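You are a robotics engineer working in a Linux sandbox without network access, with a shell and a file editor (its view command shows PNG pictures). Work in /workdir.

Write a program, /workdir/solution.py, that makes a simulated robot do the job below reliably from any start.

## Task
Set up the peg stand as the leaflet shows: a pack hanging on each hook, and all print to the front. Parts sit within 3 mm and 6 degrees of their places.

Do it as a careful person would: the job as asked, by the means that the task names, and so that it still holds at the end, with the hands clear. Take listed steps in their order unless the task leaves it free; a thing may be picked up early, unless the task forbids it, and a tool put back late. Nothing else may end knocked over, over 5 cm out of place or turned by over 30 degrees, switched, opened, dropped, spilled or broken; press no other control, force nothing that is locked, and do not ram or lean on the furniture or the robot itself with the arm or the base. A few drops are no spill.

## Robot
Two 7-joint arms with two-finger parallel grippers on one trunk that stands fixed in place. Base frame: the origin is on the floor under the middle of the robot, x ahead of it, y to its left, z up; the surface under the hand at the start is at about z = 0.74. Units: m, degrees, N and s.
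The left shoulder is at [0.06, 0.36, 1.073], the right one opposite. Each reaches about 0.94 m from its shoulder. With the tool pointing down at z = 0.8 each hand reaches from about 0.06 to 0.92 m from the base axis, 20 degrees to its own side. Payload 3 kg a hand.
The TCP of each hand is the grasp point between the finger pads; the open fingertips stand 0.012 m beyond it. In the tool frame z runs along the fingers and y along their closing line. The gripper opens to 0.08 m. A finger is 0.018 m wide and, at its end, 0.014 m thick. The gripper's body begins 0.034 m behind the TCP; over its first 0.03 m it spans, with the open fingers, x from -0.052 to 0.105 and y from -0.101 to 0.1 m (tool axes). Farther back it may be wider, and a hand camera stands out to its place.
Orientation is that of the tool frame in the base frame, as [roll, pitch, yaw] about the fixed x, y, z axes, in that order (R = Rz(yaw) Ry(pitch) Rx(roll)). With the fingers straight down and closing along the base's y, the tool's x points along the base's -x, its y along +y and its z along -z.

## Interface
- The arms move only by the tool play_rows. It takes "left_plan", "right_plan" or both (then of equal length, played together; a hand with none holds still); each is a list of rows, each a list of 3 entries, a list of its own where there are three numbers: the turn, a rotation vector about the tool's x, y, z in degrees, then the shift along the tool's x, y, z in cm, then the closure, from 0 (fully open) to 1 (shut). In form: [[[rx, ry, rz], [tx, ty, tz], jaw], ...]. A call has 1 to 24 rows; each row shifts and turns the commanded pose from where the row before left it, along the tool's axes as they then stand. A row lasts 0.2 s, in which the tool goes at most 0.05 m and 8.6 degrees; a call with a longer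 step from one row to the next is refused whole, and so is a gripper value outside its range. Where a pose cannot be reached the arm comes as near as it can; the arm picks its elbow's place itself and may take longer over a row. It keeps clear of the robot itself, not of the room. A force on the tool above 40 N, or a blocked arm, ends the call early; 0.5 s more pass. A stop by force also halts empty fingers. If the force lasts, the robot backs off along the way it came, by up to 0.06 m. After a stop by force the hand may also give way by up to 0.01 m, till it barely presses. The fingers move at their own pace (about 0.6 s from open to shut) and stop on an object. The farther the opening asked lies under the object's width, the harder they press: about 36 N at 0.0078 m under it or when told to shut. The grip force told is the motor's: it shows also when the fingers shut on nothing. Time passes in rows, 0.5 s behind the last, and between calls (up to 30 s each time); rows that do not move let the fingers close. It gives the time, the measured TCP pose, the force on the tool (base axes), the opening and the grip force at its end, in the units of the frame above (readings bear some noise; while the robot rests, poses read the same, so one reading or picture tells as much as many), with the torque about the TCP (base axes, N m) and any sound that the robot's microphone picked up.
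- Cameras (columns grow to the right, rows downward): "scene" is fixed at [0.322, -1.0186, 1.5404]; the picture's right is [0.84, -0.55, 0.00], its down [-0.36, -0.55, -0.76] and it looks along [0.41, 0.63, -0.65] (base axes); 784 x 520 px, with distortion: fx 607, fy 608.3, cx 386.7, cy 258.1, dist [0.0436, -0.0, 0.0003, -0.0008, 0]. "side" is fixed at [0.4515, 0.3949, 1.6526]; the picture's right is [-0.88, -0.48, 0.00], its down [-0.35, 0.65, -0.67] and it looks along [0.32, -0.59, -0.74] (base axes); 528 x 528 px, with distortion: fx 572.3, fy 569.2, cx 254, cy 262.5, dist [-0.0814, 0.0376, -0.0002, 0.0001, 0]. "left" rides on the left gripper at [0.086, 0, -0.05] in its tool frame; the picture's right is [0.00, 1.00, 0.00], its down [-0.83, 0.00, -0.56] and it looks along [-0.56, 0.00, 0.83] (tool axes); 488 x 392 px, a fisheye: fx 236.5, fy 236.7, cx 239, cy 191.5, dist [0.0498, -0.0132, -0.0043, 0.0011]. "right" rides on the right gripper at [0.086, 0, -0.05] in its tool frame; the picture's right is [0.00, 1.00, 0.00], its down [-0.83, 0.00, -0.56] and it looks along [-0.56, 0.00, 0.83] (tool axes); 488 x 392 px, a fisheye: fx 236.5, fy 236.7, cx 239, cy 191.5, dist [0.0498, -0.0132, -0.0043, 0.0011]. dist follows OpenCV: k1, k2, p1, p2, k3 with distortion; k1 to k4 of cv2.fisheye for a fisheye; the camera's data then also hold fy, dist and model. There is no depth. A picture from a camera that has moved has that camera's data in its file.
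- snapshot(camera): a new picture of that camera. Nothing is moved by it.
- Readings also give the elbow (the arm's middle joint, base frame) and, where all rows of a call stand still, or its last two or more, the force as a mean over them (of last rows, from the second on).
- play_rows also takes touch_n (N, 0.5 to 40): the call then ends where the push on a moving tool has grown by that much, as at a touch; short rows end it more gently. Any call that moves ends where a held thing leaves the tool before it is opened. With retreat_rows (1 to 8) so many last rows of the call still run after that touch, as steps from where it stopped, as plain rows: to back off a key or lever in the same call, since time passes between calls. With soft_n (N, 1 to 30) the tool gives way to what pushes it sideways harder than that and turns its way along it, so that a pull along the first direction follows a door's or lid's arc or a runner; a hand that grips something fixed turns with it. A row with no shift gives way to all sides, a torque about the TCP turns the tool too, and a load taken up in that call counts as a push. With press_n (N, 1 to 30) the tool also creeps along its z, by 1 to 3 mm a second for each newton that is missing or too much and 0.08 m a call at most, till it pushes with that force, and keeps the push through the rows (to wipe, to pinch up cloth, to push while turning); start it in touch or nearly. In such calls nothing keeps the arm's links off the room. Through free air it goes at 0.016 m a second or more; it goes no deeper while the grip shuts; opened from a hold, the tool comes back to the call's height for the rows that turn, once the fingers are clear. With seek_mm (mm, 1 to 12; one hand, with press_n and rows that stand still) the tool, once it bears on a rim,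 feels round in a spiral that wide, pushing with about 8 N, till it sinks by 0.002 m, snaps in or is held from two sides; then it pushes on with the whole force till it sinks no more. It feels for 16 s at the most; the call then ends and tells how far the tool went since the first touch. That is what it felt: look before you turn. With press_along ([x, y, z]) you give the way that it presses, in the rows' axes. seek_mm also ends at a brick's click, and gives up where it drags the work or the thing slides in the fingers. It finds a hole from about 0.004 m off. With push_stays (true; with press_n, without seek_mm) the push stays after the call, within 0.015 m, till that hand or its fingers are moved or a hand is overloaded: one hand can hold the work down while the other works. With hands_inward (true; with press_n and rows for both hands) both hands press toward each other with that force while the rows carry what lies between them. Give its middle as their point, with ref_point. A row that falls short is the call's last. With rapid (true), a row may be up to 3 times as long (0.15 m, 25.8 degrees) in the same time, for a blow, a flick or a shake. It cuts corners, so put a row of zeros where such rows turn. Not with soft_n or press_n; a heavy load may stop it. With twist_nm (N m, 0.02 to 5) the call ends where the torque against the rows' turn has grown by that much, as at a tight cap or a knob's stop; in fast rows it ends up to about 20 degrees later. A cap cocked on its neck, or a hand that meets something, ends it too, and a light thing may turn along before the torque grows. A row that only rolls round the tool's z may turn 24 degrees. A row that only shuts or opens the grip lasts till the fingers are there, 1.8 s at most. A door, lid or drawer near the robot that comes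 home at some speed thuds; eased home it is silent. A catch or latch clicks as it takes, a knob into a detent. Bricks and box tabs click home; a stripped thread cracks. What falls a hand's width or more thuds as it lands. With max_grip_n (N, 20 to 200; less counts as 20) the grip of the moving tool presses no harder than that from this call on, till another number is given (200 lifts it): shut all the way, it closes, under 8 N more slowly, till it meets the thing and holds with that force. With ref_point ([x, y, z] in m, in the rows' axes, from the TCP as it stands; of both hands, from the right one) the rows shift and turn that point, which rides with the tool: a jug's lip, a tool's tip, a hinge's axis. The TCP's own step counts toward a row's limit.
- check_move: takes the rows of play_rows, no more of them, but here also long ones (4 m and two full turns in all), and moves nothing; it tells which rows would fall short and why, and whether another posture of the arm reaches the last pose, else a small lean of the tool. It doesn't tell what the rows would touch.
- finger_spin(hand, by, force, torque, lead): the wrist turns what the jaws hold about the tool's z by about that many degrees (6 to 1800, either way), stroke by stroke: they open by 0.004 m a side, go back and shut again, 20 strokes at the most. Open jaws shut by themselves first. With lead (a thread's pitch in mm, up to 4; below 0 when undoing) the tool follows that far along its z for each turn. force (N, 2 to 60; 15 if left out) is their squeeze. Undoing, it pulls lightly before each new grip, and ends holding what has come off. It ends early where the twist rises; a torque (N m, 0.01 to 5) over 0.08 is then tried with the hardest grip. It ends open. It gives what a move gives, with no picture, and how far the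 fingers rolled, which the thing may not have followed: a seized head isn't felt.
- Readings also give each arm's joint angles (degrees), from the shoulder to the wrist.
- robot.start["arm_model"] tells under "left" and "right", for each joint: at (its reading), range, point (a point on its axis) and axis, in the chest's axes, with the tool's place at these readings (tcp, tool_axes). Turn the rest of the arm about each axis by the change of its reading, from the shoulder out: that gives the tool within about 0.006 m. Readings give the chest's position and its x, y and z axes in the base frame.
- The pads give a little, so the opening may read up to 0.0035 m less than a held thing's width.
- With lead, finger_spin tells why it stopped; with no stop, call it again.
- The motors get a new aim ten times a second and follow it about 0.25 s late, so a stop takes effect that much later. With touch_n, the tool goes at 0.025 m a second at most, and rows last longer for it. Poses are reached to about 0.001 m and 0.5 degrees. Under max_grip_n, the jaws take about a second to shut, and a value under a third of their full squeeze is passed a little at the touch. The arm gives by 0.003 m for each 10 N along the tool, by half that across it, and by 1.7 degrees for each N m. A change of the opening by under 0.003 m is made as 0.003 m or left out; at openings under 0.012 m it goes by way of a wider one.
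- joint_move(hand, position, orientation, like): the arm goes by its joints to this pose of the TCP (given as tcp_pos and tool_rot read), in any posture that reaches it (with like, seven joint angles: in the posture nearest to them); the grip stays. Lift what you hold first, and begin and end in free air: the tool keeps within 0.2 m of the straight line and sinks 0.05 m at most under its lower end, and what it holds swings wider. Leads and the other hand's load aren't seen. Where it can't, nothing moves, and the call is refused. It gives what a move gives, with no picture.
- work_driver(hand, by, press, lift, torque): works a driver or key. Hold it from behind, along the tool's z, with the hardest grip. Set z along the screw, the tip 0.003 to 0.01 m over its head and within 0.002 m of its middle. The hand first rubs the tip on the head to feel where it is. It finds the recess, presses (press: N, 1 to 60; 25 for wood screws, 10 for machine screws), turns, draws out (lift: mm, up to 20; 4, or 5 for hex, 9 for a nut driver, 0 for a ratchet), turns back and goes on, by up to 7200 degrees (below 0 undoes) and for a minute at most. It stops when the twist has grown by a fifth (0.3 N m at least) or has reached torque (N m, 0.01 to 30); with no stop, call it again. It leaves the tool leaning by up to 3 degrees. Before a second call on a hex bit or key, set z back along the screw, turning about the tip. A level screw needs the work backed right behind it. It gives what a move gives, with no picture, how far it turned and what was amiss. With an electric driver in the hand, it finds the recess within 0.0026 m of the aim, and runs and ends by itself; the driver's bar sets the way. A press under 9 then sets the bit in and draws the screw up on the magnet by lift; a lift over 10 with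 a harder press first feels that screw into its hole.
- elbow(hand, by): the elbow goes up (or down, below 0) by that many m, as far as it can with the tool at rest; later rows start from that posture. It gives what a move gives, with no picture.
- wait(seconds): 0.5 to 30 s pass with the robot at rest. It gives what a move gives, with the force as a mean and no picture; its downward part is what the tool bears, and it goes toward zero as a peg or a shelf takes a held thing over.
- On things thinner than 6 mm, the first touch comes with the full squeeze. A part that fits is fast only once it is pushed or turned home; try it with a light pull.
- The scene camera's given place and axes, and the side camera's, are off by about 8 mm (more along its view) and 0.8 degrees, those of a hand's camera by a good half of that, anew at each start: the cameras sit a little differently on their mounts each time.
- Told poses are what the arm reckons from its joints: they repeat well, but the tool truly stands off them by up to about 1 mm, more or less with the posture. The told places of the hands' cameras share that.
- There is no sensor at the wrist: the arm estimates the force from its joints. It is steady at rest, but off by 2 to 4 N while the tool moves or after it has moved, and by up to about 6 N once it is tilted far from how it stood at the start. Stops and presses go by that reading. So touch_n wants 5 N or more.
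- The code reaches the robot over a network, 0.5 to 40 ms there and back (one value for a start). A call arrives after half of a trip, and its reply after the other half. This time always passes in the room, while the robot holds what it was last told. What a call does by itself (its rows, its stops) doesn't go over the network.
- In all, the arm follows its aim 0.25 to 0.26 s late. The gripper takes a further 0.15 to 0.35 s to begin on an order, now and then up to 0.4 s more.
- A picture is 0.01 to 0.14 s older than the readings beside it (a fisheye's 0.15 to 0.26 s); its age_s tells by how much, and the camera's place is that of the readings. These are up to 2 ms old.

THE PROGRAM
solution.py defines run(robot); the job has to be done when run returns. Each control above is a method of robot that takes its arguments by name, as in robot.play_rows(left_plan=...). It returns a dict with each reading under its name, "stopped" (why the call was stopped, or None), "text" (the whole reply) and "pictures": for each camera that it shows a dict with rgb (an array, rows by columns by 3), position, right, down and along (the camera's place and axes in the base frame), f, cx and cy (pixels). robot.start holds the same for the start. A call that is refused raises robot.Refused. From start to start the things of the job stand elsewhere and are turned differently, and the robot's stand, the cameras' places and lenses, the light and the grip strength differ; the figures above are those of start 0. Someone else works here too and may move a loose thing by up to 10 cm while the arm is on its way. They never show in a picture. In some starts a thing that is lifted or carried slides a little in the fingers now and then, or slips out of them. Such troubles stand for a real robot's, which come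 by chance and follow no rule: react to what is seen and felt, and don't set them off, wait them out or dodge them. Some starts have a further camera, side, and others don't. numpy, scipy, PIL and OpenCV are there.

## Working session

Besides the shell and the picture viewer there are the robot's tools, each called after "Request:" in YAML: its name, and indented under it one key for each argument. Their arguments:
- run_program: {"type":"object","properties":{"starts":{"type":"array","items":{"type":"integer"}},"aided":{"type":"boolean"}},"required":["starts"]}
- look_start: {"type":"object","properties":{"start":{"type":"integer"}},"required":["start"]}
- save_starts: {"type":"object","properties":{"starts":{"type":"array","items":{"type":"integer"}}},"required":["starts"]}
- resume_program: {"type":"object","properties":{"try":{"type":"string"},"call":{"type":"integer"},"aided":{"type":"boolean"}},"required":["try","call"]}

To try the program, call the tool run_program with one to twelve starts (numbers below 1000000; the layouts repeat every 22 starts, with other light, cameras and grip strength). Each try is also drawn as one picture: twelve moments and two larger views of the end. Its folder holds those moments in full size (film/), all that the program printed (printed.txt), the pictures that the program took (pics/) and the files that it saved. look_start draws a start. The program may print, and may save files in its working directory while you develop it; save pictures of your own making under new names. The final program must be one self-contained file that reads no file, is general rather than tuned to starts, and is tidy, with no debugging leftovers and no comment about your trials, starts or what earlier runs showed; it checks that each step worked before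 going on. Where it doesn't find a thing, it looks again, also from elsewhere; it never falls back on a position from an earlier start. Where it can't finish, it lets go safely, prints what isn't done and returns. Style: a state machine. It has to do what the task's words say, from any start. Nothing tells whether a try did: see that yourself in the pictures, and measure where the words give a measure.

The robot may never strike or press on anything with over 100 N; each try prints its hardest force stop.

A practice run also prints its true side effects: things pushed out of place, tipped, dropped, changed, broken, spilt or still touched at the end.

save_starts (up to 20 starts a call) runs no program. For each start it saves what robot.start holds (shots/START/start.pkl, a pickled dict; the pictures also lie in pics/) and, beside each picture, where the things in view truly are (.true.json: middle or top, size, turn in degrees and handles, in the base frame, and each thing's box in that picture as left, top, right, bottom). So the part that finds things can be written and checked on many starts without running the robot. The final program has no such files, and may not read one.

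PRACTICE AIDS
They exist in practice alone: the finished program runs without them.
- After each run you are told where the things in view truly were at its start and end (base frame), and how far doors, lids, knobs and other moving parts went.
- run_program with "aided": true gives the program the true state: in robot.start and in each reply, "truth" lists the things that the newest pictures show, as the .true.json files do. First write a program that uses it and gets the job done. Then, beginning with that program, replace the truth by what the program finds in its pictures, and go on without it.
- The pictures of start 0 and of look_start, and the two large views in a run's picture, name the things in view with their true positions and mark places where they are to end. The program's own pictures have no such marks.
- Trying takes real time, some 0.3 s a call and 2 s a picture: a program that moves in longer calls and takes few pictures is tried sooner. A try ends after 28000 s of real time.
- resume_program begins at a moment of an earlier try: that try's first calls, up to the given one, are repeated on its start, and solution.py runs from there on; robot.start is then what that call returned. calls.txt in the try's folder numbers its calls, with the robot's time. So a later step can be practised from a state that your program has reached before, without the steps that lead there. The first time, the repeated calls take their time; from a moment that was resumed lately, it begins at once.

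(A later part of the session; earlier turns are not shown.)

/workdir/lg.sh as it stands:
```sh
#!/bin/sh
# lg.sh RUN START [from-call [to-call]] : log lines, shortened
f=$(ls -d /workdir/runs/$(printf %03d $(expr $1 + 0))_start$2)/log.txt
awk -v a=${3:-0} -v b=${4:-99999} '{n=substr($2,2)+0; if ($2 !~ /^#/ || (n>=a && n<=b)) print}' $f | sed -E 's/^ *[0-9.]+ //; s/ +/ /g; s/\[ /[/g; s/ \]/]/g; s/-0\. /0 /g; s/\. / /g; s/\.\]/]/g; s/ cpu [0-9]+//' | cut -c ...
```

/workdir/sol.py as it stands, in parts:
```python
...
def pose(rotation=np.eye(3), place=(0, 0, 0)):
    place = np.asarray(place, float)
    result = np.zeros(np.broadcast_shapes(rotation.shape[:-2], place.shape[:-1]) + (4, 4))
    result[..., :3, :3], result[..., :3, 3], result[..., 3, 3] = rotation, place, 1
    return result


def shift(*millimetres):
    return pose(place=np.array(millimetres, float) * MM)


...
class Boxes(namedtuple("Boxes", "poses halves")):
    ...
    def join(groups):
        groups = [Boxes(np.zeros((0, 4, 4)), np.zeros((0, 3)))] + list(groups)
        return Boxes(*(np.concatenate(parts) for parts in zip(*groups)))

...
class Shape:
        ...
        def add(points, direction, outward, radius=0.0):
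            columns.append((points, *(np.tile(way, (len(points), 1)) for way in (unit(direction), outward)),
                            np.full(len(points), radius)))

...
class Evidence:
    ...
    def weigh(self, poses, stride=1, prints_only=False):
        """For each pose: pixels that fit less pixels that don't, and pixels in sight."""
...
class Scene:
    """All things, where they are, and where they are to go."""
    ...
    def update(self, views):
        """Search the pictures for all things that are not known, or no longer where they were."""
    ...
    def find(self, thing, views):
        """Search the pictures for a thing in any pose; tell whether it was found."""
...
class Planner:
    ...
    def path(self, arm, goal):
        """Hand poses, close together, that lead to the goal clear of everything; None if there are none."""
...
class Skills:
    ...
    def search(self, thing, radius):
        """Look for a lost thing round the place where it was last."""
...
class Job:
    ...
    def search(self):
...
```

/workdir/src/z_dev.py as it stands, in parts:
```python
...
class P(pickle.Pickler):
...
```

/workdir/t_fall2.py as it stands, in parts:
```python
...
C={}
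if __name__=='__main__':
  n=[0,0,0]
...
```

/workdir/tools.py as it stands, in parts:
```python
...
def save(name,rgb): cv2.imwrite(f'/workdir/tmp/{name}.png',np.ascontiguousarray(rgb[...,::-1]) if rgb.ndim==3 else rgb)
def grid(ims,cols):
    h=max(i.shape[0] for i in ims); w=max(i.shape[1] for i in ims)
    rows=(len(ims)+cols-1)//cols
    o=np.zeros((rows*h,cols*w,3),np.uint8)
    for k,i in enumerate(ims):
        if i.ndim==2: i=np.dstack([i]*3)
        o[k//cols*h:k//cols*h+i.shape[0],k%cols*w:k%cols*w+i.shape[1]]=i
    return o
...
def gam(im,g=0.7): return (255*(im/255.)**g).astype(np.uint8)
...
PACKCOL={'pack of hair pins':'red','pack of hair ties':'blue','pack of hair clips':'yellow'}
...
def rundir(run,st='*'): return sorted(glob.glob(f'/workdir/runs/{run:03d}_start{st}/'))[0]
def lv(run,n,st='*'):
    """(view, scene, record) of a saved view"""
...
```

Request:
run_program:
  starts: [16,18,19,20]
  aided: true

```text
start 16: the program ran to its end; ended at 796 s after 401 calls; force stops 0; side effects: ps hook1 on the floor; picture: runs/018_start16/film.png
truly, at the start (base frame, m): display hook middle [0.68, 0.215, 0.785], turned -90.0 degrees; pack of hair pins middle [0.726, -0.608, 0.793], turned -96.0 degrees; display hook middle [0.68, 0.15, 0.785], turned -90.0 degrees; pack of hair ties middle [0.711, -0.36, 0.793], turned 169.0 degrees; display hook middle [0.68, 0.085, 0.785], turned -90.0 degrees; pack of hair clips middle [0.657, -0.617, 0.793], turned 57.0 degrees; header board middle [0.845, 0.18, 0.781], turned -90.0 degrees; peg stand frame middle [0.76, -0.15, 0.848], turned -90.0 degrees
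truly, at the end (base frame, m): display hook middle [0.77, -0.15, 0.9], turned -90.0 degrees; pack of hair pins middle [0.726, -0.608, 0.793], turned -96.0 degrees; display hook middle [0.72, -0.56, 0.037], turned 53.0 degrees; pack of hair ties middle [0.711, -0.36, 0.793], turned 169.0 degrees; display hook middle [0.77, -0.234, 0.9], turned -90.0 degrees; pack of hair clips middle [0.657, -0.617, 0.793], turned 57.0 degrees; header board middle [0.845, 0.18, 0.781], turned -90.0 degrees
PUT: the hook slipped out of the fingers
PICK: the hook is not where it was
PICK: the hook is not where it was
PUT: the hook slipped out of the fingers
solution.py:2207: UserWarning: Gimbal lock detected. Setting third angle to zero since it is not possible to uniquely determine all angles.
  wrap(Planner, 'route', lambda r, *a: log('   route', 'NONE' if r is None else ' | '.join(
PUT: the hook slipped out of the fingers
PLAN: there is no way to put the hook in its place
PLAN: there is no way to put the hook in its place
Not in place: hook, red pack, blue pack, yellow pack, header

start 18: the program ran to its end; ended at 1706 s after 958 calls; force stops 0; side effects: none; picture: runs/018_start18/film.png
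truly, at the start (base frame, m): display hook middle [0.68, 0.165, 0.785], turned -90.0 degrees; pack of hair pins middle [0.692, -0.505, 0.793], turned 26.0 degrees; display hook middle [0.68, 0.1, 0.785], turned -90.0 degrees; pack of hair ties middle [0.747, -0.435, 0.793], turned 84.0 degrees; display hook middle [0.68, 0.035, 0.785], turned -90.0 degrees; pack of hair clips middle [0.581, -0.336, 0.793], turned -166.0 degrees; header board middle [0.845, 0.13, 0.781], turned -90.0 degrees; peg stand frame middle [0.76, -0.2, 0.848], turned -90.0 degrees
truly, at the end (base frame, m): display hook middle [0.77, -0.199, 0.9], turned -90.0 degrees; pack of hair pins middle [0.692, -0.505, 0.793], turned 26.0 degrees; display hook middle [0.769, -0.285, 0.9], turned -90.0 degrees; pack of hair ties middle [0.747, -0.435, 0.793], turned 84.0 degrees; display hook middle [0.766, 0.285, 0.75], turned 87.0 degrees; pack of hair clips middle [0.58, -0.336, 0.793], turned -167.0 degrees; header board middle [0.845, 0.13, 0.781], turned -90.0 degrees
PUT: the hook slipped out of the fingers
PICK: the hook is not where it was
PUT: the hook slipped out of the fingers
solution.py:2207: UserWarning: Gimbal lock detected. Setting third angle to zero since it is not possible to uniquely determine all angles.
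  wrap(Planner, 'route', lambda r, *a: log('   route', 'NONE' if r is None else ' | '.join(
PICK: the hook is not where it was
PUT: the hook slipped out of the fingers
PICK: the hook is not where it was
PUT: the right arm fell short of a pose
RECOVER: the right arm fell short of a pose
RECOVER: the right arm fell short of a pose
PICK: the hook slipped out of the fingers
PICK: the hook slipped out of the fingers
Not in place: hook, red pack, blue pack, yellow pack, header

start 19: the program ran to its end; ended at 2534 s after 1329 calls; force stops 0; side effects: none; picture: runs/018_start19/film.png
truly, at the start (base frame, m): display hook middle [0.68, 0.115, 0.785], turned -90.0 degrees; pack of hair pins middle [0.737, -0.477, 0.793], turned -23.0 degrees; display hook middle [0.68, 0.05, 0.785], turned -90.0 degrees; pack of hair ties middle [0.604, -0.609, 0.793], turned 167.0 degrees; display hook middle [0.68, -0.015, 0.785], turned -90.0 degrees; pack of hair clips middle [0.675, -0.543, 0.793], turned -53.0 degrees; header board middle [0.845, 0.08, 0.781], turned -90.0 degrees; peg stand frame middle [0.76, -0.25, 0.848], turned -90.0 degrees
truly, at the end (base frame, m): display hook middle [0.77, -0.25, 0.9], turned -90.0 degrees; pack of hair pins middle [0.737, -0.477, 0.793], turned -23.0 degrees; display hook middle [0.77, -0.334, 0.9], turned -90.0 degrees; pack of hair ties middle [0.604, -0.609, 0.793], turned 167.0 degrees; display hook middle [0.614, 0.251, 0.75], turned 42.0 degrees; pack of hair clips middle [0.675, -0.543, 0.793], turned -53.0 degrees; header board middle [0.845, 0.08, 0.781], turned -90.0 degrees
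PUT: the hook slipped out of the fingers
PICK: the fingers met something on the way to the hook
PUT: the hook slipped out of the fingers
solution.py:2207: UserWarning: Gimbal lock detected. Setting third angle to zero since it is not possible to uniquely determine all angles.
  wrap(Planner, 'route', lambda r, *a: log('   route', 'NONE' if r is None else ' | '.join(
PUT: the hook doesn't go down on its seat
PUT: the hook came down on the edge
PUT: the hook doesn't go down on its seat
PUT: something has been moved
SEARCH: the left arm fell short of a pose
SEARCH: the left arm fell short of a pose
PICK: the hook slipped out of the fingers
Not in place: hook, red pack, blue pack, yellow pack, header

start 20: the program ran to its end; ended at 2069 s after 945 calls; force stops 0; side effects: none; picture: runs/018_start20/film.png
truly, at the start (base frame, m): display hook middle [0.68, 0.215, 0.785], turned -90.0 degrees; pack of hair pins middle [0.741, -0.567, 0.793], turned 63.0 degrees; display hook middle [0.68, 0.15, 0.785], turned -90.0 degrees; pack of hair ties middle [0.759, -0.429, 0.793], turned -60.0 degrees; display hook middle [0.68, 0.085, 0.785], turned -90.0 degrees; pack of hair clips middle [0.579, -0.56, 0.793], turned 25.0 degrees; header board middle [0.845, 0.18, 0.781], turned -90.0 degrees; peg stand frame middle [0.76, -0.15, 0.848], turned -90.0 degrees
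truly, at the end (base frame, m): display hook middle [0.77, -0.065, 0.899], turned -90.0 degrees; pack of hair pins middle [0.741, -0.567, 0.793], turned 63.0 degrees; display hook middle [0.77, -0.15, 0.9], turned -90.0 degrees; pack of hair ties middle [0.759, -0.429, 0.793], turned -60.0 degrees; display hook middle [0.77, -0.235, 0.9], turned -90.0 degrees; pack of hair clips middle [0.579, -0.56, 0.793], turned 25.0 degrees; header board middle [0.845, 0.18, 0.781], turned -90.0 degrees; peg stand frame middle [0.76, -0.15, 0.848], turned -90.0 degrees
PUT: the hook slipped out of the fingers
PICK: the hook is not where it was
PICK: the hook is not where it was
PICK: the hook has moved
PICK: the hook is not where it was
PUT: something has been moved
PUT: something has been moved
PUT: something has been moved
solution.py:2207: UserWarning: Gimbal lock detected. Setting third angle to zero since it is not possible to uniquely determine all angles.
  wrap(Planner, 'route', lambda r, *a: log('   route', 'NONE' if r is None else ' | '.join(
PUT: the hook has slid in the fingers
PUT: the hook slipped out of the fingers
PUT: the hook has slid in the fingers
HAND_OVER: the right arm has no free path
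PUT: the hook has slid in the fingers
HAND_OVER: the right arm has no free path
HAND_OVER: the right arm has no free path
PUT: the hook slipped out of the fingers
 run
    job = DEV['job'] = Job(spy); job.run()
                                 ~~~~~~~^^
  File "solution.py", line 1983, in run
    state = getattr(self, state.name.lower())()
  File "solution.py", line 2237, in g
    if name == 'plan' and DEV.get('at_plan'): DEV['at_plan'](job)
                                              ~~~~~~~~~~~~~~^^^^^
  File "solution.py", line 2288, in _at_plan
    if STOP_AFTER and STOP_AFTER(job): log('STOPPED FOR PRACTICE'); raise SystemError('stop')
                                                                    ^^^^^^^^^^^^^^^^^^^^^^^^^
SystemError: stop
```

```bash
cd /workdir && cat > ev.sh <<'E'
#!/bin/sh
# ev.sh RUN START a b : the main events only
W=${W:-190} /workdir/lg.sh "$@" | grep -E 'INJECT|TROUBLE|find |route|shifting|LAY_|GIVE|joint_move|LOST|STOP |Error' | grep -v 'route [a-z-]* lean0 [a-z]* *$' | sed -E 's/ (from|cam)\[[^]]*\]//g; s/ lean0//g; s/origin/o/g; s/hand-over/HO/g; s/ right/ R/g; s/ left / L /g; s/\(([-0-9]+\.[0-9]{3})[0-9] ([-0-9]+\.[0-9]{3})[0-9] ([-0-9]+\.[0-9]{3})[0-9]\)/(\1 \2 \3)/g; s/; the commanded.*one//; s/stopped in row//'
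E
chmod +x ev.sh; W=330 ./ev.sh 18 16 40 | cut -c1-200 | head -60
```

```text
#61 INJECT hook z [-2 -85 203]
#63 STOP R F [-0.9, -0.3, 1.2] ['heard: thud']
#65 LOST hook (0.798 -0.235 0.942)[0.1 -0.2 0]
#65 TROUBLE the hook slipped out of the fingers
#76 find hook [18, 19, 20] [0.78, 0.82, 0.7, 0.79, 0.93, 0.87, 0.8, 0.64] (0.734 -0.234 0.767)[102.8 57.5 79.5] ERR [-20.5 -40.2 29.1] yaw 110.5 tilt 96.9/90
#76 route NONE
#76 shifting ('right', '(0.713 -0.225 0.772)[180 -45 -30]', 'w 27', 'y[-2 2 -22]')
#80 LOST hook (0.734 -0.234 0.767)[102.8 57.5 79.5]
#80 TROUBLE the hook is not where it was
#90 find hook [22, 23, 24] [0.89, 0.89, 0.79, 0.81, 0.91, 0.88, 0.76, 0.74] (0.734 -0.237 0.765)[118 49 96.1] ERR [-14.9 -47.2 25.2] yaw 127.1 tilt 107.9/90
#90 route NONE
#90 shifting ('right', '(0.715 -0.231 0.774)[180 26 165]', 'w 25', 'y[-2 2 -21]')
#99 LOST hook (0.739 -0.237 0.763)[114.9 49.3 91.1]
#99 TROUBLE the hook is not where it was
#108 find hook [27, 28, 29] [1.88, 0.87, 0.95, 0.92] (0.729 -0.232 0.763)[90.1 0.3 -116] ERR [-0.1 0.7 -0.3] yaw -85.0 tilt 90.1/90
#108 route o R x[0 9 21] | HO (0.601 0.000 1.047)[0 -45 180] L y[7 0 -10] | HO (0.600 -0.001 1.047)[0 -45 90] R x[0 0 18] | bar R 
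#123 route HO (0.601 0.000 1.047)[0 -45 180] L y[7 0 -10] | HO (0.600 -0.001 1.047)[0 -45 90] R x[0 0 18] | bar R 
#145 route HO (0.600 -0.001 1.047)[0 -45 90] R x[0 0 18] | bar R 
#170 joint_move L [4 -35 1 148 0 67 4] -> [3.7, -35.1, 1.0, 147.7, 0.6, 67.1, 4.3] None
#189 route o R x[0 -6 21] | bar R 
#205 INJECT hook x [-58 2 212]
#207 STOP R F [-0.9, 0.9, -0.4] ['heard: thud']
#209 LOST hook (0.744 -0.148 0.952)[1.9 0.6 -1.5]
#209 TROUBLE the hook slipped out of the fingers
#218 find hook [51, 52, 53] [1.68, 1.66, 1.66, 1.19] (0.777 -0.147 0.760)[40.5 90 38.8] ERR [-0.3 -0.5 -0.5] yaw 40.8 tilt 90.0/90
#218 route NONE
#218 shifting ('right', '(0.753 -0.144 0.789)[180 -55 -45]', 'w 2', 'y[-29 2 -24]')
#235 LAY_ASIDE ('hook', 1)
#240 LOST hook (0.598 -0.464 0.747)[-57.7 89.6 30.9]
#249 find hook [57, 58, 59] [1.65, 1.64, 1.24, 1.26] (0.598 -0.464 0.747)[-56.3 89.7 33.1] ERR [-0.8 -0.3 0.5] yaw -56.9 tilt 89.8/90
#249 route o R x[0 -9 21] | bar R 
#302 route o R y[-8 0 13] | table (0.599 -0.476 0.747)[90 90 0] R y[-8 0 13] | rack R x[0 -6 21] | bar R 
#319 route table (0.599 -0.476 0.747)[90 90 0] R y[-8 0 13] | rack R x[0 -6 21] | bar R 
#335 route o R y[-8 0 13] | rack R x[0 -6 21] | bar R 
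#353 route rack R x[0 -6 21] | bar R 
#353 INJECT hook way [-207 21 90]
#355 STOP R F [-0.4, -1.6, -0.5] ['heard: thud']
#357 LOST hook (0.592 -0.128 0.830)[-7 48.4 -57.5]
#357 TROUBLE the hook slipped out of the fingers
#366 find hook [85, 86, 87] [0.53, 0.5, 0.51] None 
#375 find hook [88, 89, 90] [0.75] None 
#400 find hook [91, 92, 93, 94, 95, 96, 97, 98] [0.55, 0.54, 0.65, 0.57, 0.64, 0.58, 0.68, 0.55] (0.998 0.500 0.750)[90 0 -102.9] ERR [240 678.7 -150] yaw -102.9 tilt 90.0/0
#400 route NONE
#400 shifting None
#400 TROUBLE there is no way to put the hook in its place
#400 route NONE
#400 shifting None
#400 TROUBLE there is no way to put the hook in its place
#400 route NONE
#400 shifting None
#400 GIVE_UP ('hook', 0)
```

```bash
cd /workdir && W=330 ./ev.sh 18 18 40 | cut -c1-170 | awk 'NR<=75' | grep -v LOST
```

```text
#50 INJECT hook z [-2 -85 202]
#54 TROUBLE the hook slipped out of the fingers
#64 find hook [14, 15, 16] [0.46, 0.55, 0.66, 0.57, 0.63, 0.5, 0.55, 0.54] (0.608 -0.413 0.770)[0.2 0 94] ERR [30.1 -21.9 15.1] yaw -1.0 tilt 0.2/90
#64 route o R y[4 0 23] | rack R x[0 -7 20] | bar R 
#72 TROUBLE the hook is not where it was
#82 find hook [19, 20, 21] [1.58, 0.77, 0.72, 0.68] (0.610 -0.423 0.750)[90.1 0.2 8.4] ERR [0.2 -0.6 0.7] yaw -86.6 tilt 90.1/90
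#82 route o R x[0 14 -6] | table (0.593 -0.629 0.749)[90 0 -90] R x[0 9 21] | bar R 
#97 route table (0.593 -0.629 0.749)[90 0 -90] R x[0 9 21] | bar R 
#106 route o R x[0 7 20] | bar R 
#174 route o R x[0 -5 21] | bar R 
#190 INJECT hook x [-56 0 210]
#192 STOP R F [-2.3, 2.1, 1.5] ['heard: thud']
#194 TROUBLE the hook slipped out of the fingers
#203 find hook [45, 46, 47] [1.59, 1.57, 1.09, 1.12] (0.777 -0.200 0.760)[47.8 89.8 47.6] ERR [0.2 -0.5 -0.3] yaw 48.6 tilt 89.8/90
#203 route NONE
#203 shifting ('right', '(0.753 -0.197 0.789)[180 -55 -45]', 'w 2', 'y[-29 3 -24]')
#219 LAY_ASIDE ('hook', 1)
#233 find hook [51, 52, 53] [1.66, 1.68, 1.24, 1.65] (0.602 -0.203 0.747)[35 89.8 -10.7] ERR [-0.2 -0.3 0.7] yaw 35.3 tilt 89.9/90
#233 route o R y[-8 0 -18] | HO (0.600 0.006 1.035)[-90 90 0] L y[4 0 23] | rack R x[0 -2 21] | bar R 
#249 route HO (0.600 0.006 1.035)[-90 90 0] L y[4 0 23] | rack R x[0 -2 21] | bar R 
#272 route rack R x[0 -2 21] | bar R 
#294 route o R x[0 -2 21] | bar R 
#341 route o R x[0 9 21] | rack R x[0 0 18] | bar R 
#353 TROUBLE the hook is not where it was
#363 find hook [82, 83, 84] [1.6, 0.71, 0.65, 0.91] (0.593 -0.629 0.750)[90 0.1 -89.2] ERR [0.2 -0.4 0.4] yaw -86.2 tilt 90.0/90
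#363 route o R x[0 9 21] | rack R x[0 0 18] | bar R 
#378 route rack R x[0 0 18] | bar R 
#379 INJECT hook way [-162 -124 280]
#381 STOP R F [0.5, -1.8, 0.9] ['heard: thud']
#383 TROUBLE the hook slipped out of the fingers
#392 find hook [88, 89, 90] [1.07, 1.08, 1.11, 0.96, 1.19, 1.2, 1.23, 1.07] (0.601 -0.033 0.749)[90 0 -54.9] ERR [0.6 1.5 -0] yaw 75.1 tilt 90.0/90
#392 route o R x[0 10 20] | table (0.621 0.318 0.749)[90 0 -60] R x[0 9 21] | rack R x[0 0 18] | bar R 
#396 TROUBLE the hook is not where it was
#406 find hook [92, 93, 94] [1.56, 0.71, 0.69, 0.7] (0.613 -0.025 0.750)[-90.1 0.4 -43.4] ERR [0.3 -0.4 0.7] yaw 86.6 tilt 90.1/90
#406 route o R x[0 -13 -11] | HO (0.624 0.104 0.944)[-45 0 0] L y[-4 0 23] | rack R x[0 -6 21] | bar R 
#422 route HO (0.624 0.104 0.944)[-45 0 0] L y[-4 0 23] | rack R x[0 -6 21] | bar R 
#444 route rack R x[0 -6 21] | bar R 
#448 TROUBLE the R arm fell short of a pose
#450 TROUBLE the R arm fell short of a pose
#451 TROUBLE the R arm fell short of a pose
#451 LAY_ASIDE ('hook', 0)
#466 find hook [103, 104, 105] [1.62, 1.62, 1.62, 1.19] (0.761 0.349 0.747)[-56.6 89.7 -57.4] ERR [-0.8 0.2 0.9] yaw -56.4 tilt 89.8/90
#466 route NONE
#466 shifting ('left', '(0.740 0.349 0.803)[180 -15 180]', 'w 2', 'y[-56 0 -21]')
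#481 LAY_ASIDE ('hook', 0)
#494 find hook [109, 110, 111] [1.66, 1.67, 1.67, 1.22] (0.760 0.349 0.747)[-36.3 89.9 -36.6] ERR [-1.3 -0.5 0.9] yaw -36.6 tilt 89.9/90
#494 route NONE
#494 shifting ('left', '(0.739 0.349 0.803)[180 -15 180]', 'w 2', 'y[-56 0 -21]')
#509 LAY_ASIDE ('hook', 0)
#522 find hook [115, 116, 117] [1.72, 1.72, 0.8, 0.59] (0.760 0.327 0.750)[90.1 0.2 89.5] ERR [-0.3 0.2 0.9] yaw -86.5 tilt 90.1/90
#522 route NONE
#522 shifting ('left', '(0.781 0.327 0.764)[180 -15 180]', 'w 7', 'x[0 14 21]')
#537 LAY_ASIDE ('hook', 0)
#550 find hook [121, 122, 123] [1.58, 0.78, 0.52, 0.45] (0.760 0.327 0.750)[90.1 0.3 90.1] ERR [0.2 -0.4 1] yaw -86.9 tilt 90.1/90
#550 route NONE
#550 shifting ('left', '(0.781 0.327 0.764)[180 -15 180]', 'w 7', 'x[0 14 21]')
#565 LAY_ASIDE ('hook', 0)
#578 find hook [127, 128, 129] [1.57] (0.759 0.327 0.750)[90.1 0.3 90.1] ERR [-0.4 0.1 0.9] yaw -86.9 tilt 90.1/90
#578 route NONE
#578 shifting ('left', '(0.780 0.327 0.764)[180 -15 180]', 'w 7', 'x[0 14 21]')
#593 LAY_ASIDE ('hook', 0)
#606 find hook [133, 134, 135] [1.57] (0.759 0.325 0.750)[90.1 0.3 90.6] ERR [0 0.1 1] yaw -86.4 tilt 90.1/90
```

View /workdir/runs/018_start16/film.png

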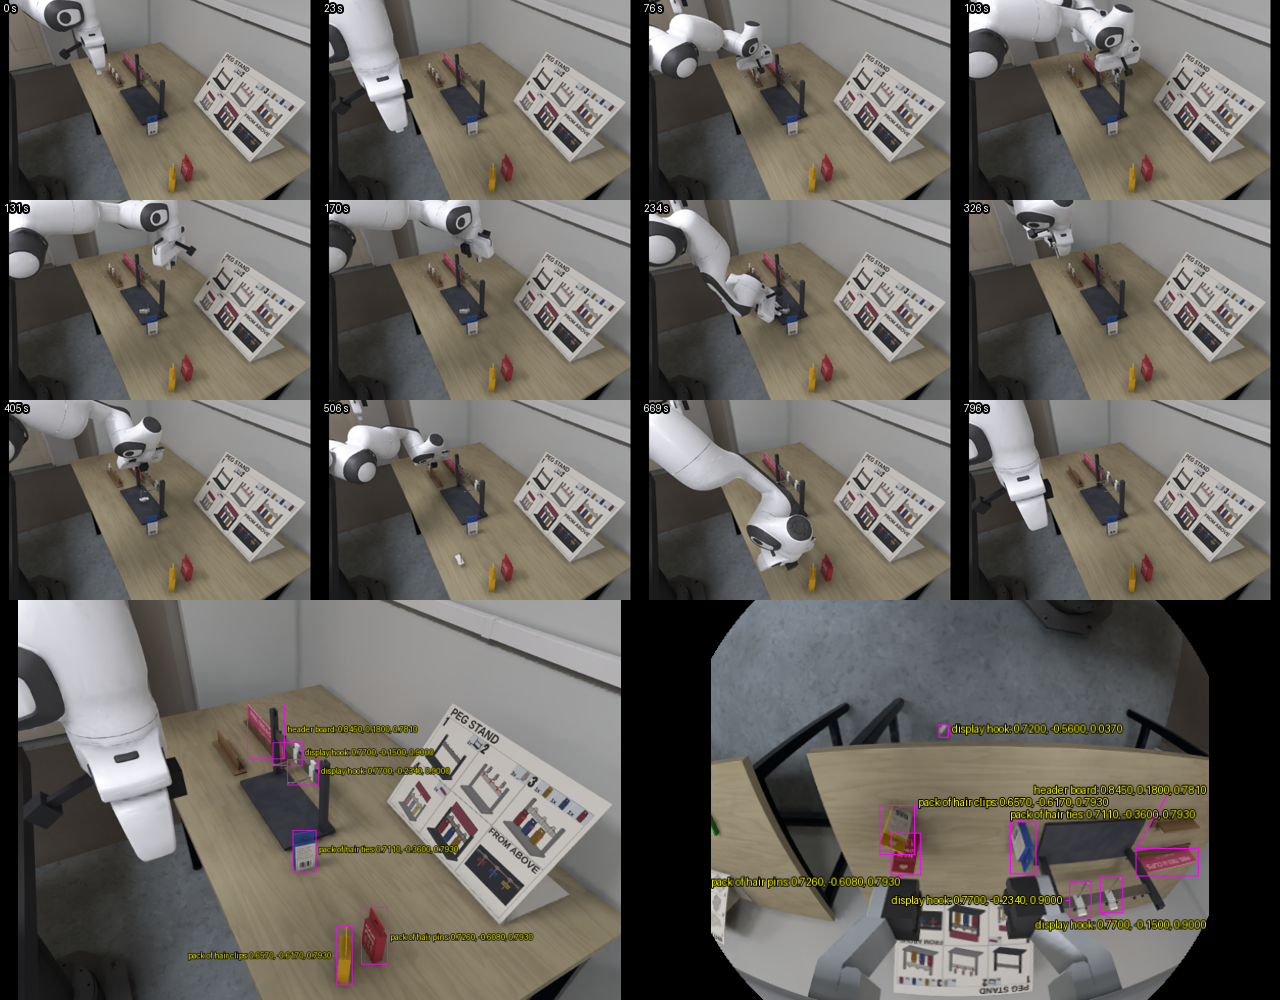

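```bash
cd /workdir && W=330 ./ev.sh 18 19 40 | cut -c1-160 | grep -v LOST | awk 'NR<=42'; echo; W=330 ./ev.sh 18 20 40 | cut -c1-160 | grep -v "LOST hook" | awk 'NR<=62'
```

```text
#49 INJECT hook z [-2 -85 202]
#51 STOP R F [-0.6, -0.8, -0.4] ['heard: thud']
#53 TROUBLE the hook slipped out of the fingers
#63 find hook [14, 15, 16] [1.6, 0.82] (0.761 -0.366 0.762)[90.1 0.2 -68.8] ERR [0 0.2 -1] yaw -84.8 tilt 90.1/90
#63 route NONE
#63 shifting ('right', '(0.752 -0.293 0.769)[-180 -55 -60]', 'w 1', 'z[-71 6 -18]')
#74 TROUBLE the fingers met something on the way to the hook
#81 route NONE
#81 shifting ('right', '(0.756 -0.349 0.770)[180 26 150]', 'w 60', 'z[-18 7 -2]')
#97 LAY_ASIDE ('hook', 2)
#114 find hook [24, 25, 26] [0.72, 1.49, 0.63, 0.62] (0.625 0.263 0.750)[90.1 0.3 42.9] ERR [0.6 -0.5 1] yaw -86.1 tilt 90.1/90
#114 route o R x[0 0 18] | bar R 
#157 route o R x[0 -6 21] | bar R 
#173 INJECT hook x [-56 -1 210]
#175 STOP R F [-3.2, -2.6, 0.9] ['heard: thud']
#177 TROUBLE the hook slipped out of the fingers
#186 find hook [40, 41, 42] [1.69, 1.7, 1.72, 1.31] (0.776 -0.250 0.760)[14.3 89.8 14.4] ERR [-0.6 -0.1 -0.6] yaw 14.4 tilt 89.8/90
#186 route NONE
#186 shifting ('right', '(0.752 -0.247 0.789)[180 -55 -45]', 'w 2', 'z[-29 3 -24]')
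#203 LAY_ASIDE ('hook', 1)
#217 find hook [46, 47, 48] [1.68, 1.67, 1.68, 1.23] (0.609 -0.231 0.747)[-108.3 89.7 -154.5] ERR [-0.6 0.3 0.2] yaw -109.5 tilt 90.1/90
#217 route o R y[-8 0 -18] | HO (0.605 0.006 1.035)[-90 90 0] L y[4 0 23] | rack R x[0 6 21] | bar R 
#232 route HO (0.605 0.006 1.035)[-90 90 0] L y[4 0 23] | rack R x[0 6 21] | bar R 
#256 route rack R x[0 6 21] | bar R 
#275 route o R x[0 6 21] | bar R 
#336 TROUBLE the hook doesn't go down on its seat
#347 TROUBLE the hook came down on the edge
#394 TROUBLE the hook doesn't go down on its seat
#395 LAY_ASIDE ('hook', 1)
#409 find hook [89, 90, 91] [1.69, 1.69, 1.69, 1.11] (0.645 -0.431 0.747)[-105.2 89.6 -89.5] ERR [-0.4 0.4 0.3] yaw -105.5 tilt 90.1/90
#409 route NONE
#409 shifting ('right', '(0.625 -0.437 0.787)[180 -15 150]', 'w 2', 'z[-40 -1 -21]')
#424 LAY_ASIDE ('hook', 1)
#437 find hook [95, 96, 97] [1.65, 1.65, 1.66, 1.15] (0.610 -0.426 0.747)[-64.3 89.8 -51.8] ERR [-1.1 0.8 0.2] yaw -64.8 tilt 89.9/90
#437 route o R y[-8 0 13] | table (0.599 -0.433 0.747)[150 90 0] R y[-8 0 13] | rack R x[0 -6 21] | bar R 
#453 route table (0.599 -0.433 0.747)[150 90 0] R y[-8 0 13] | rack R x[0 -6 21] | bar R 
#463 route o R y[-8 0 13] | rack R x[0 -6 21] | bar R 
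#479 route rack R x[0 -6 21] | bar R 
#486 TROUBLE something has been moved
#494 TROUBLE the L arm fell short of a pose
#502 TROUBLE the L arm fell short of a pose
#502 LAY_ASIDE ('hook', 1)

#56 INJECT hook z [-2 -85 202]
#60 TROUBLE the hook slipped out of the fingers
#71 find hook [16, 17, 18] [1.23, 1.34, 0.95, 1.18, 1.01, 0.69, 1.12, 0.96] (0.848 0.051 0.848)[2.6 3.1 -125.5] ERR [186.4 -73.8 59.8] yaw -125.5 tilt 4.1/1
#71 route NONE
#71 shifting ('left', '(0.849 0.050 0.847)[180 -30 -75]', 'w 25', 'x[0 1 -1]')
#76 TROUBLE the hook is not where it was
#87 find hook [20, 21, 22] [0.5, 0.77, 0.66, 0.83, 0.53, 0.5, 0.39, 0.5] (0.700 -0.263 0.762)[90 0.1 -162.7] ERR [-37.8 -24.5 -152.9] yaw -162.7 tilt 90.0/5
#87 route o R x[0 9 21] | HO (0.611 0.000 1.047)[0 -45 180] L y[7 0 -10] | HO (0.610 -0.001 1.047)[0 -45 90] R x[0 0 18] | bar R 
#93 TROUBLE the hook is not where it was
#103 find hook [24, 25, 26] [1.13, 0.62, 0.63, 1.04, 0.88, 0.84, 0.87] (0.778 -0.225 0.917)[-171.5 68.5 -35.6] ERR [4.9 12.7 32.4] yaw -35.6 tilt 111.3/5
#103 route o R y[-3 0 23] | bar R 
#107 TROUBLE the hook has moved
#113 route o R y[-6 0 23] | rack R x[0 7 20] | bar R 
#117 TROUBLE the hook is not where it was
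#126 find hook [31, 32, 33] [0.35, 0.65, 0.44, 0.47, 0.7] None 
#135 find hook [34, 35, 36] [1.22, 1.46, 1.22, 1.26] (0.995 0.143 0.769)[0 0 -134.7] ERR [336.6 14.6 -20.2] yaw -134.7 tilt 0.0/1
#135 route o R x[0 4 21] | bar R 
#158 TROUBLE something has been moved
#173 find hook [44, 45, 46] [1.14, 1.14, 1.15, 1.11, 0.29, 1.37, 1.06, 0.99] (0.734 -0.013 0.781)[0 0 -125.2] ERR [71.5 -203.9 -8.2] yaw -125.2 tilt 0.0/1
#181 TROUBLE something has been moved
#196 find hook [51, 52, 53] [0.17, 0.26] None 
#205 find hook [54, 55, 56] [0.42, 0.68, 0.51, 0.64, 0.47, 0.64] (0.577 -0.411 0.749)[90 0 94] ERR [-195.1 -206.8 -150.1] yaw 94.0 tilt 90.0/0
#213 TROUBLE something has been moved
#214 LAY_ASIDE ('hook', 2)
#229 find hook [59, 60, 61] [1.64, 1.63, 1.64, 1.1] (0.633 -0.378 0.747)[-40 89.8 5.7] ERR [-0.2 -0.2 0.4] yaw -40.3 tilt 89.9/90
#229 find hook [59, 60, 61] [0.65] None 
#238 find hook [62, 63, 64] [] None 
#247 find hook [65, 66, 67] [] None 
#247 route NONE
#247 shifting ('right', '(0.617 -0.396 0.777)[-180 -30 75]', 'w 2', 'y[-30 -1 -24]')
#262 LAY_ASIDE ('hook', 2)
#275 find hook [71, 72, 73] [1.68, 1.68, 1.15, 1.16] (0.613 -0.400 0.747)[-50.3 89.8 -4.1] ERR [-0.6 -0.6 0.5] yaw -50.1 tilt 89.9/90
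#275 find hook [71, 72, 73] [0.76] (0.800 -0.235 0.905)[0.6 -0.7 2.8] ERR [0.6 -2.1 -0] yaw 2.8 tilt 0.9/0
#275 route o R y[-8 0 13] | table (0.615 -0.408 0.747)[30 90 0] R y[-8 0 13] | rack R x[0 -6 21] | bar R 
#290 route table (0.615 -0.408 0.747)[30 90 0] R y[-8 0 13] | rack R x[0 -6 21] | bar R 
#305 route o R y[-8 0 13] | rack R x[0 -6 21] | bar R 
#322 route rack R x[0 -6 21] | bar R 
#329 TROUBLE the hook has slid in the fingers
#335 route HO (0.609 -0.006 1.035)[90 90 0] L y[-5 0 -21] | HO (0.609 -0.006 1.035)[90 90 0] R y[2 0 24] | bar R 
#358 route HO (0.609 -0.006 1.035)[90 90 0] R y[2 0 24] | bar R 
#383 INJECT hook x [-77 8 244]
#385 STOP R F [-0.7, 1.6, -2.0] ['heard: thud']
#387 TROUBLE the hook slipped out of the fingers
#396 find hook [98, 99, 100] [1.57, 1.56, 1.11, 1.09] (0.783 -0.157 0.760)[15.4 89.9 -23.9] ERR [-0.3 -0.2 -0.4] yaw 15.1 tilt 89.9/90
#396 route NONE
#396 shifting ('right', '(0.764 -0.142 0.790)[180 34 165]', 'w 2', 'y[-30 -1 -24]')
#413 LAY_ASIDE ('hook', 1)
#427 find hook [104, 105, 106] [1.7, 1.35, 1.34, 1.35] (0.612 -0.400 0.747)[66.5 89.8 160.8] ERR [0.2 0 0.4] yaw 66.8 tilt 89.9/90
#427 route o R y[-8 0 13] | table (0.615 -0.408 0.747)[30 90 0] R y[-8 0 13] | rack R x[0 7 20] | bar R 
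#443 route table (0.615 -0.408 0.747)[30 90 0] R y[-8 0 13] | rack R x[0 7 20] | bar R 
#453 route o R y[-8 0 13] | rack R x[0 7 20] | bar R 
#469 route table (0.615 -0.408 0.747)[30 90 0] R y[-8 0 13] | rack R x[0 7 20] | bar R 
#479 route o R y[-8 0 13] | rack R x[0 7 20] | bar R 
#494 route rack R x[0 7 20] | bar R 
#502 TROUBLE the hook has slid in the fingers
#508 route HO (0.609 -0.006 1.035)[90 90 0] L y[-5 0 -21] | HO (0.609 -0.006 1.035)[90 90 0] R y[2 0 24] | bar R 
#509 TROUBLE the R arm has no free path
#509 LAY_ASIDE ('hook', 1)
#524 find hook [124, 125, 126] [1.8, 1.44, 1.8, 1.44] (0.608 -0.436 0.747)[-39.1 89.8 -123.8] ERR [0.3 0.6 0.5] yaw -39.8 tilt 89.8/90
#524 route o R y[-8 0 13] | table (0.615 -0.408 0.747)[30 90 0] R y[-8 0 13] | rack R x[0 -6 21] | bar R 
#539 route table (0.615 -0.408 0.747)[30 90 0] R y[-8 0 13] | rack R x[0 -6 21] | bar R 
#548 route o R y[-8 0 13] | rack R x[0 -6 21] | bar R 
```

```bash
cd /workdir && cat > tmp/a.py <<'E'
import sys; sys.path.insert(0,'/workdir')
from tools import *
ims=[]
for st,ns in (('20',(16,17,18)),('16',(18,19,20)),('18',(14,15,16))):
  for n in ns:
    v,sc,d=lv(18,n,st); ims.append(gam(v.rgb,.8))
save('a',grid(ims,3))
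E
python tmp/a.py
```

```text
(no output)
```

View /workdir/tmp/a.png

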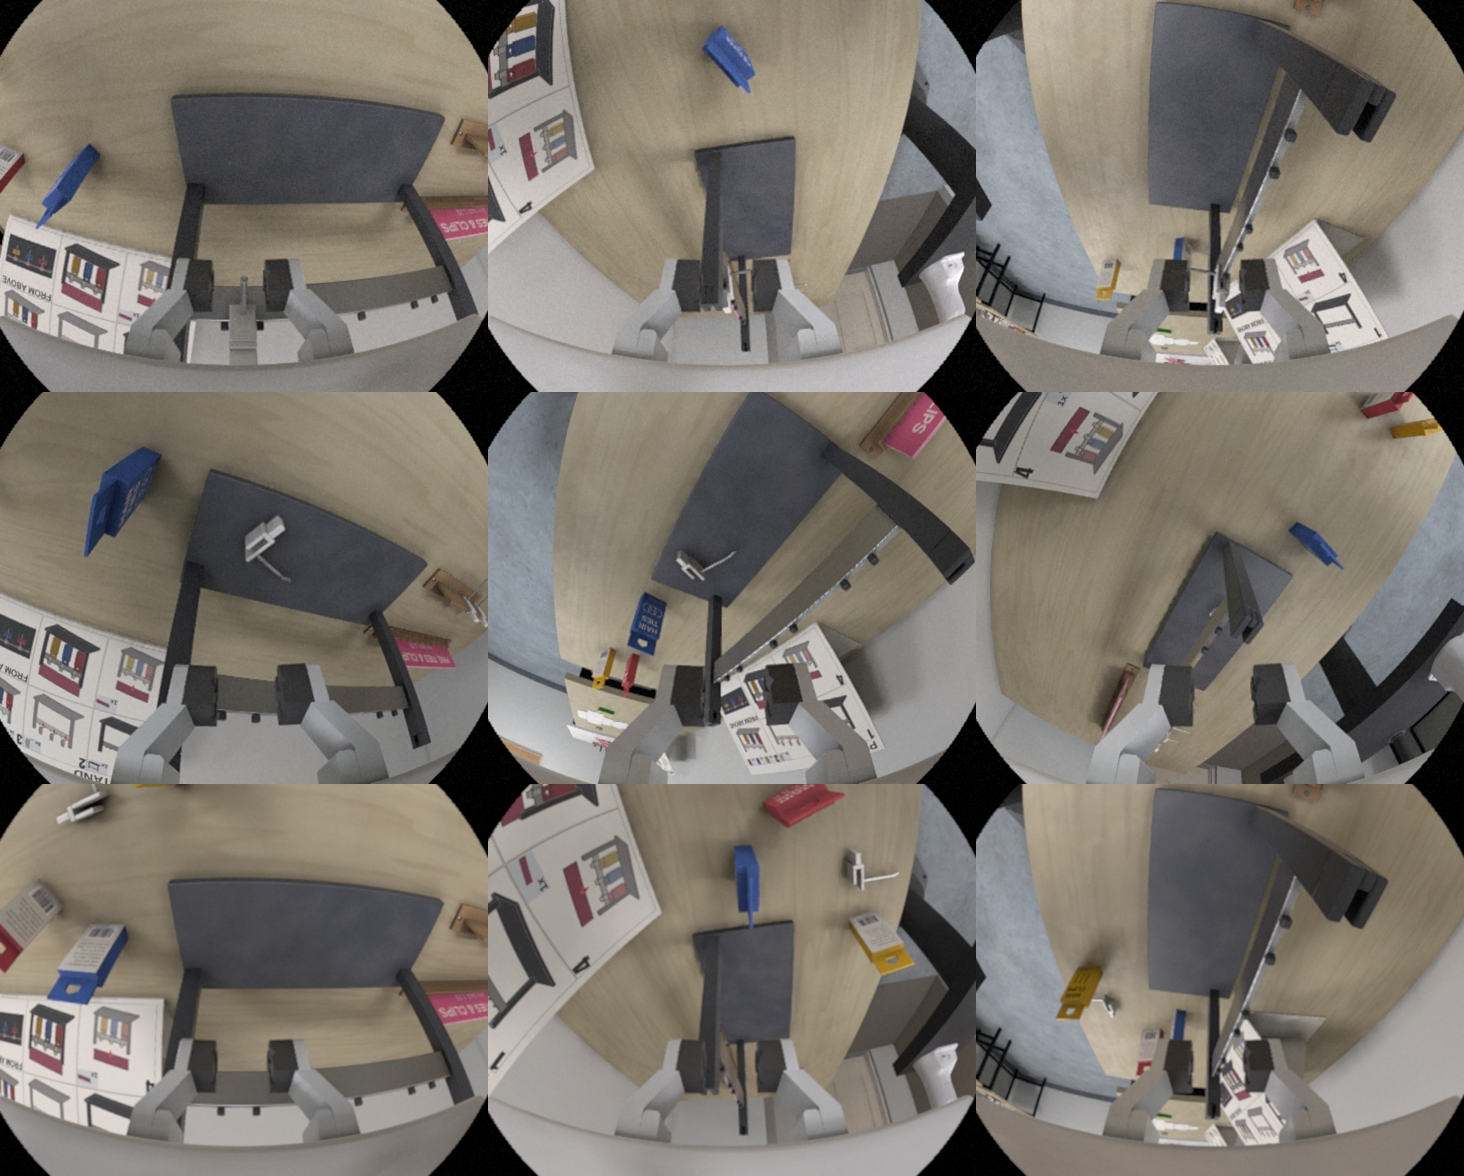

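```bash
cd /workdir && cat > t_find.py <<'E'
"""re-run logged finds offline: t_find.py KIND RUN:ST ... ; env V=1 prints all fits, ONLY=first view numbers"""
import sys,re,time; sys.path.insert(0,'/workdir')
from tools import *
import sol as S
kind=sys.argv[1]; V=os.environ.get('V'); ONLY=eval(os.environ.get('ONLY','None'))
CEN={'hook':('display hook',(-30,0,-5)),'header':('header board',(0,0,35))}; CEN.update({c+' pack':(n,(0,0,53)) for n,c in PACKCOL.items()})
def cases(args):
  for a in args:
    run,st=a.split(':'); run=int(run); L=open(rundir(run,st)+'log.txt').readlines(); done=set()
    for i,l in enumerate(L):
        m=re.search(r'find (\w+(?: pack)?) (\[[^]]*\])',l)
        if not m or kind not in m.group(1) or int(l.split('#')[1].split()[0])<45: continue
        ns=eval(m.group(2))
        if len(ns)>4 or tuple(ns) in done or ONLY and ns[0] not in ONLY: continue
        done.add(tuple(ns)); vs=[lv(run,n,st) for n in ns]; sc=vs[-1][1]
        th=[t for t in sc.things if t.name==m.group(1) and t.pose is None]
        if not th: continue
        th=th[0]; lost=[x for x in L[:i] if 'LOST '+th.name in x and 'None' not in x]
        if lost:
            from scipy.spatial.transform import Rotation as R
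            q=re.search(r'\(([^)]*)\)\[([^]]*)\]',lost[-1]); th.last_pose=S.pose(R.from_euler('xyz',np.array(q.group(2).split(),float),degrees=True).as_matrix(),np.array(q.group(1).split(),float))
        name,c=CEN[th.name]; tr={tuple(t['centre']):t for v in vs for t in v[2]['truth'] if t['name']==name}
        known=[(k.pose@S.shift(*c))[:3,3] for k in sc.known() if k.shape is th.shape]
        free=[np.array(p) for p in tr if all(np.linalg.norm(p-k)>.012 for k in known)]
        yield '%s:%s/%d'%(run,st,ns[0]),sc,th,[v[0] for v in vs],free,c
if __name__=='__main__':
  pol=S.Scene._polish; fits=[]
  def _p(s,th,ev,*a):
    r=pol(s,th,ev,*a); fits.append((r,ev.weigh(r.pose[None]))); return r
  S.Scene._polish=_p; n={}
  for tag,sc,th,views,free,c in cases(sys.argv[2:]):
    fits.clear(); t=time.time(); sc.find(th,views)
    err=lambda P: min([np.linalg.norm((P@S.shift(*c))[:3,3]-f)*1e3 for f in free] or [999])
    e=None if th.pose is None else err(th.pose); res='none' if e is None else 'ok' if e<4 else 'NEAR' if e<40 else 'PHANTOM'
    res+='' if free else '(unseen)'; n[res]=n.get(res,0)+1
    if V or not res.startswith('ok'): print(tag,res,'%.0fs'%(time.time()-t),' '.join('[%.2f e%.2f %d/%d d%.0f]'%(f.merit,f.edges_met,w[0][0],w[1][0],err(f.pose)) for f,w in sorted(fits,key=lambda x:-x[0].merit)[:3]),flush=True)
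  print(n)
E
(V=1 timeout 570 python t_find.py hook 18:16 18:20 17:5 17:7 17:8 > tmp/f1.txt &) ; V=1 ONLY="range(130)" timeout 570 python t_find.py hook 18:18 18:19 16:0 16:3 17:15 > tmp/f2.txt; sleep 20; cat tmp/f1.txt tmp/f2.txt | cut -c1-130 | awk '{ if ($2=="ok") print $1,$2,$3,$4,$5,$6,$7; else print }'
```

```text
18:16/18 PHANTOM 1s [0.93 e0.35 1297/2230 d54] [0.87 e0.32 1283/2272 d52] [0.82 e0.28 865/2299 d37]
18:16/22 PHANTOM 1s [0.91 e0.34 1413/2436 d56] [0.90 e0.35 1447/2607 d53] [0.89 e0.31 1044/2675 d40]
18:16/27 ok 1s [1.88 e0.89 1446/1826 d1]
18:16/51 ok 1s [1.68 e0.65 1677/1959 d1]
18:16/57 ok 1s [1.65 e0.65 2685/3148 d1]
18:16/85 none 1s [0.53 e0.12 58/205 d1267] [0.51 e0.12 52/182 d1261] [0.50 e0.26 55/203 d1312]
18:16/88 none 1s [0.75 e0.66 188/1963 d924]
18:20/16 PHANTOM 1s [1.34 e0.62 97/106 d494] [1.23 e0.48 108/114 d547] [1.18 e0.49 105/123 d558]
18:20/20 PHANTOM 1s [0.83 e0.21 226/457 d159] [0.77 e0.27 222/614 d163] [0.66 e0.13 220/544 d144]
18:20/24 NEAR 1s [1.13 e0.37 1196/1543 d26] [1.04 e0.35 2664/3840 d72] [0.88 e0.17 2610/3645 d22]
18:20/31 none 1s [0.71 e0.40 761/2362 d73] [0.66 e0.25 1063/2563 d111] [0.65 e0.27 1023/2622 d113]
18:20/34 PHANTOM 0s [1.46 e0.47 151/151 d494] [1.26 e0.43 150/150 d498] [1.22 e0.56 133/170 d492]
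18:20/44 PHANTOM 1s [1.37 e0.41 688/688 d317] [1.15 e0.08 424/430 d250] [1.14 e0.08 426/433 d250]
18:20/51 none 1s [0.26 e0.21 75/1579 d90] [0.17 e0.13 63/1437 d118]
18:20/54 PHANTOM 1s [0.68 e0.16 67/152 d322] [0.64 e0.28 74/173 d300] [0.64 e0.26 74/167 d298]
18:20/59 ok 1s [1.64 e0.73 2228/2917 d1]
18:20/62 none 1s 
18:20/65 none 1s 
18:20/71 ok 1s [1.68 e0.73 2486/3068 d1]
18:20/98 ok 1s [1.57 e0.60 1450/1801 d1]
18:20/104 ok 1s [1.70 e0.70 2660/3101 d1]
18:20/124 ok 1s [1.80 e0.74 2788/3048 d1]
18:20/146 ok 1s [1.78 e0.75 2728/3062 d1]
18:20/187 ok 0s [1.72 e0.66 2754/3097 d0]
17:5/42 ok 1s [1.76 e0.73 1788/2087 d1]
17:7/22 PHANTOM 1s [0.79 e0.27 753/1424 d192] [0.76 e0.26 750/1486 d173] [0.70 e0.07 358/716 d157]
17:8/27 ok 0s [1.63 e0.80 1561/2233 d2]
{'PHANTOM': 8, 'ok': 12, 'none': 6, 'NEAR': 1}
18:18/14 PHANTOM 1s [0.66 e0.27 575/2111 d40] [0.63 e0.31 825/2524 d45] [0.57 e0.29 669/2356 d45]
18:18/19 ok 1s [1.58 e0.72 1661/2323 d1]
18:18/45 ok 1s [1.59 e0.57 1548/1851 d1]
18:18/51 ok 1s [1.67 e0.64 2834/3219 d1]
18:18/82 ok 1s [1.60 e0.74 1703/2415 d1]
18:18/88 ok 1s [1.23 e0.53 569/783 d48]
18:18/92 ok 1s [1.56 e0.76 1399/2221 d1]
18:18/103 ok 1s [1.62 e0.70 2323/3049 d1]
18:18/109 ok 1s [1.67 e0.68 2594/3129 d2]
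18:18/115 ok 1s [1.72 e0.80 1727/2282 d1]
18:18/121 ok 1s [1.59 e0.83 1375/2391 d1]
18:18/127 ok 0s [1.58 e0.79 1470/2386 d1]
18:19/14 ok 0s [1.60 e0.86 1209/2120 d1]
18:19/24 ok 1s [1.49 e0.77 1382/2528 d1]
18:19/40 ok 1s [1.72 e0.70 1669/1945 d1]
18:19/46 ok 1s [1.68 e0.66 2405/2724 d1]
18:19/89 ok 1s [1.69 e0.74 2341/2879 d1]
18:19/95 ok 1s [1.66 e0.69 2303/2757 d1]
18:19/112 ok 1s [1.35 e0.60 1889/3060 d1]
16:0/37 ok 1s [1.38 e0.75 1159/1791 d1]
16:3/22 ok 0s [1.45 e0.87 597/1504 d1]
16:3/34 none 1s [1.00 e0.63 356/928 d59] [0.81 e0.38 476/1075 d60] [0.73 e0.45 317/1114 d57]
16:3/64 NEAR 1s [1.05 e0.61 331/1126 d8] [0.91 e0.58 346/1001 d27] [0.68 e0.31 288/750 d26]
17:15/22 ok 1s [1.64 e0.73 1890/2437 d1]
{'PHANTOM': 1, 'ok': 21, 'none': 1, 'NEAR': 1}
```

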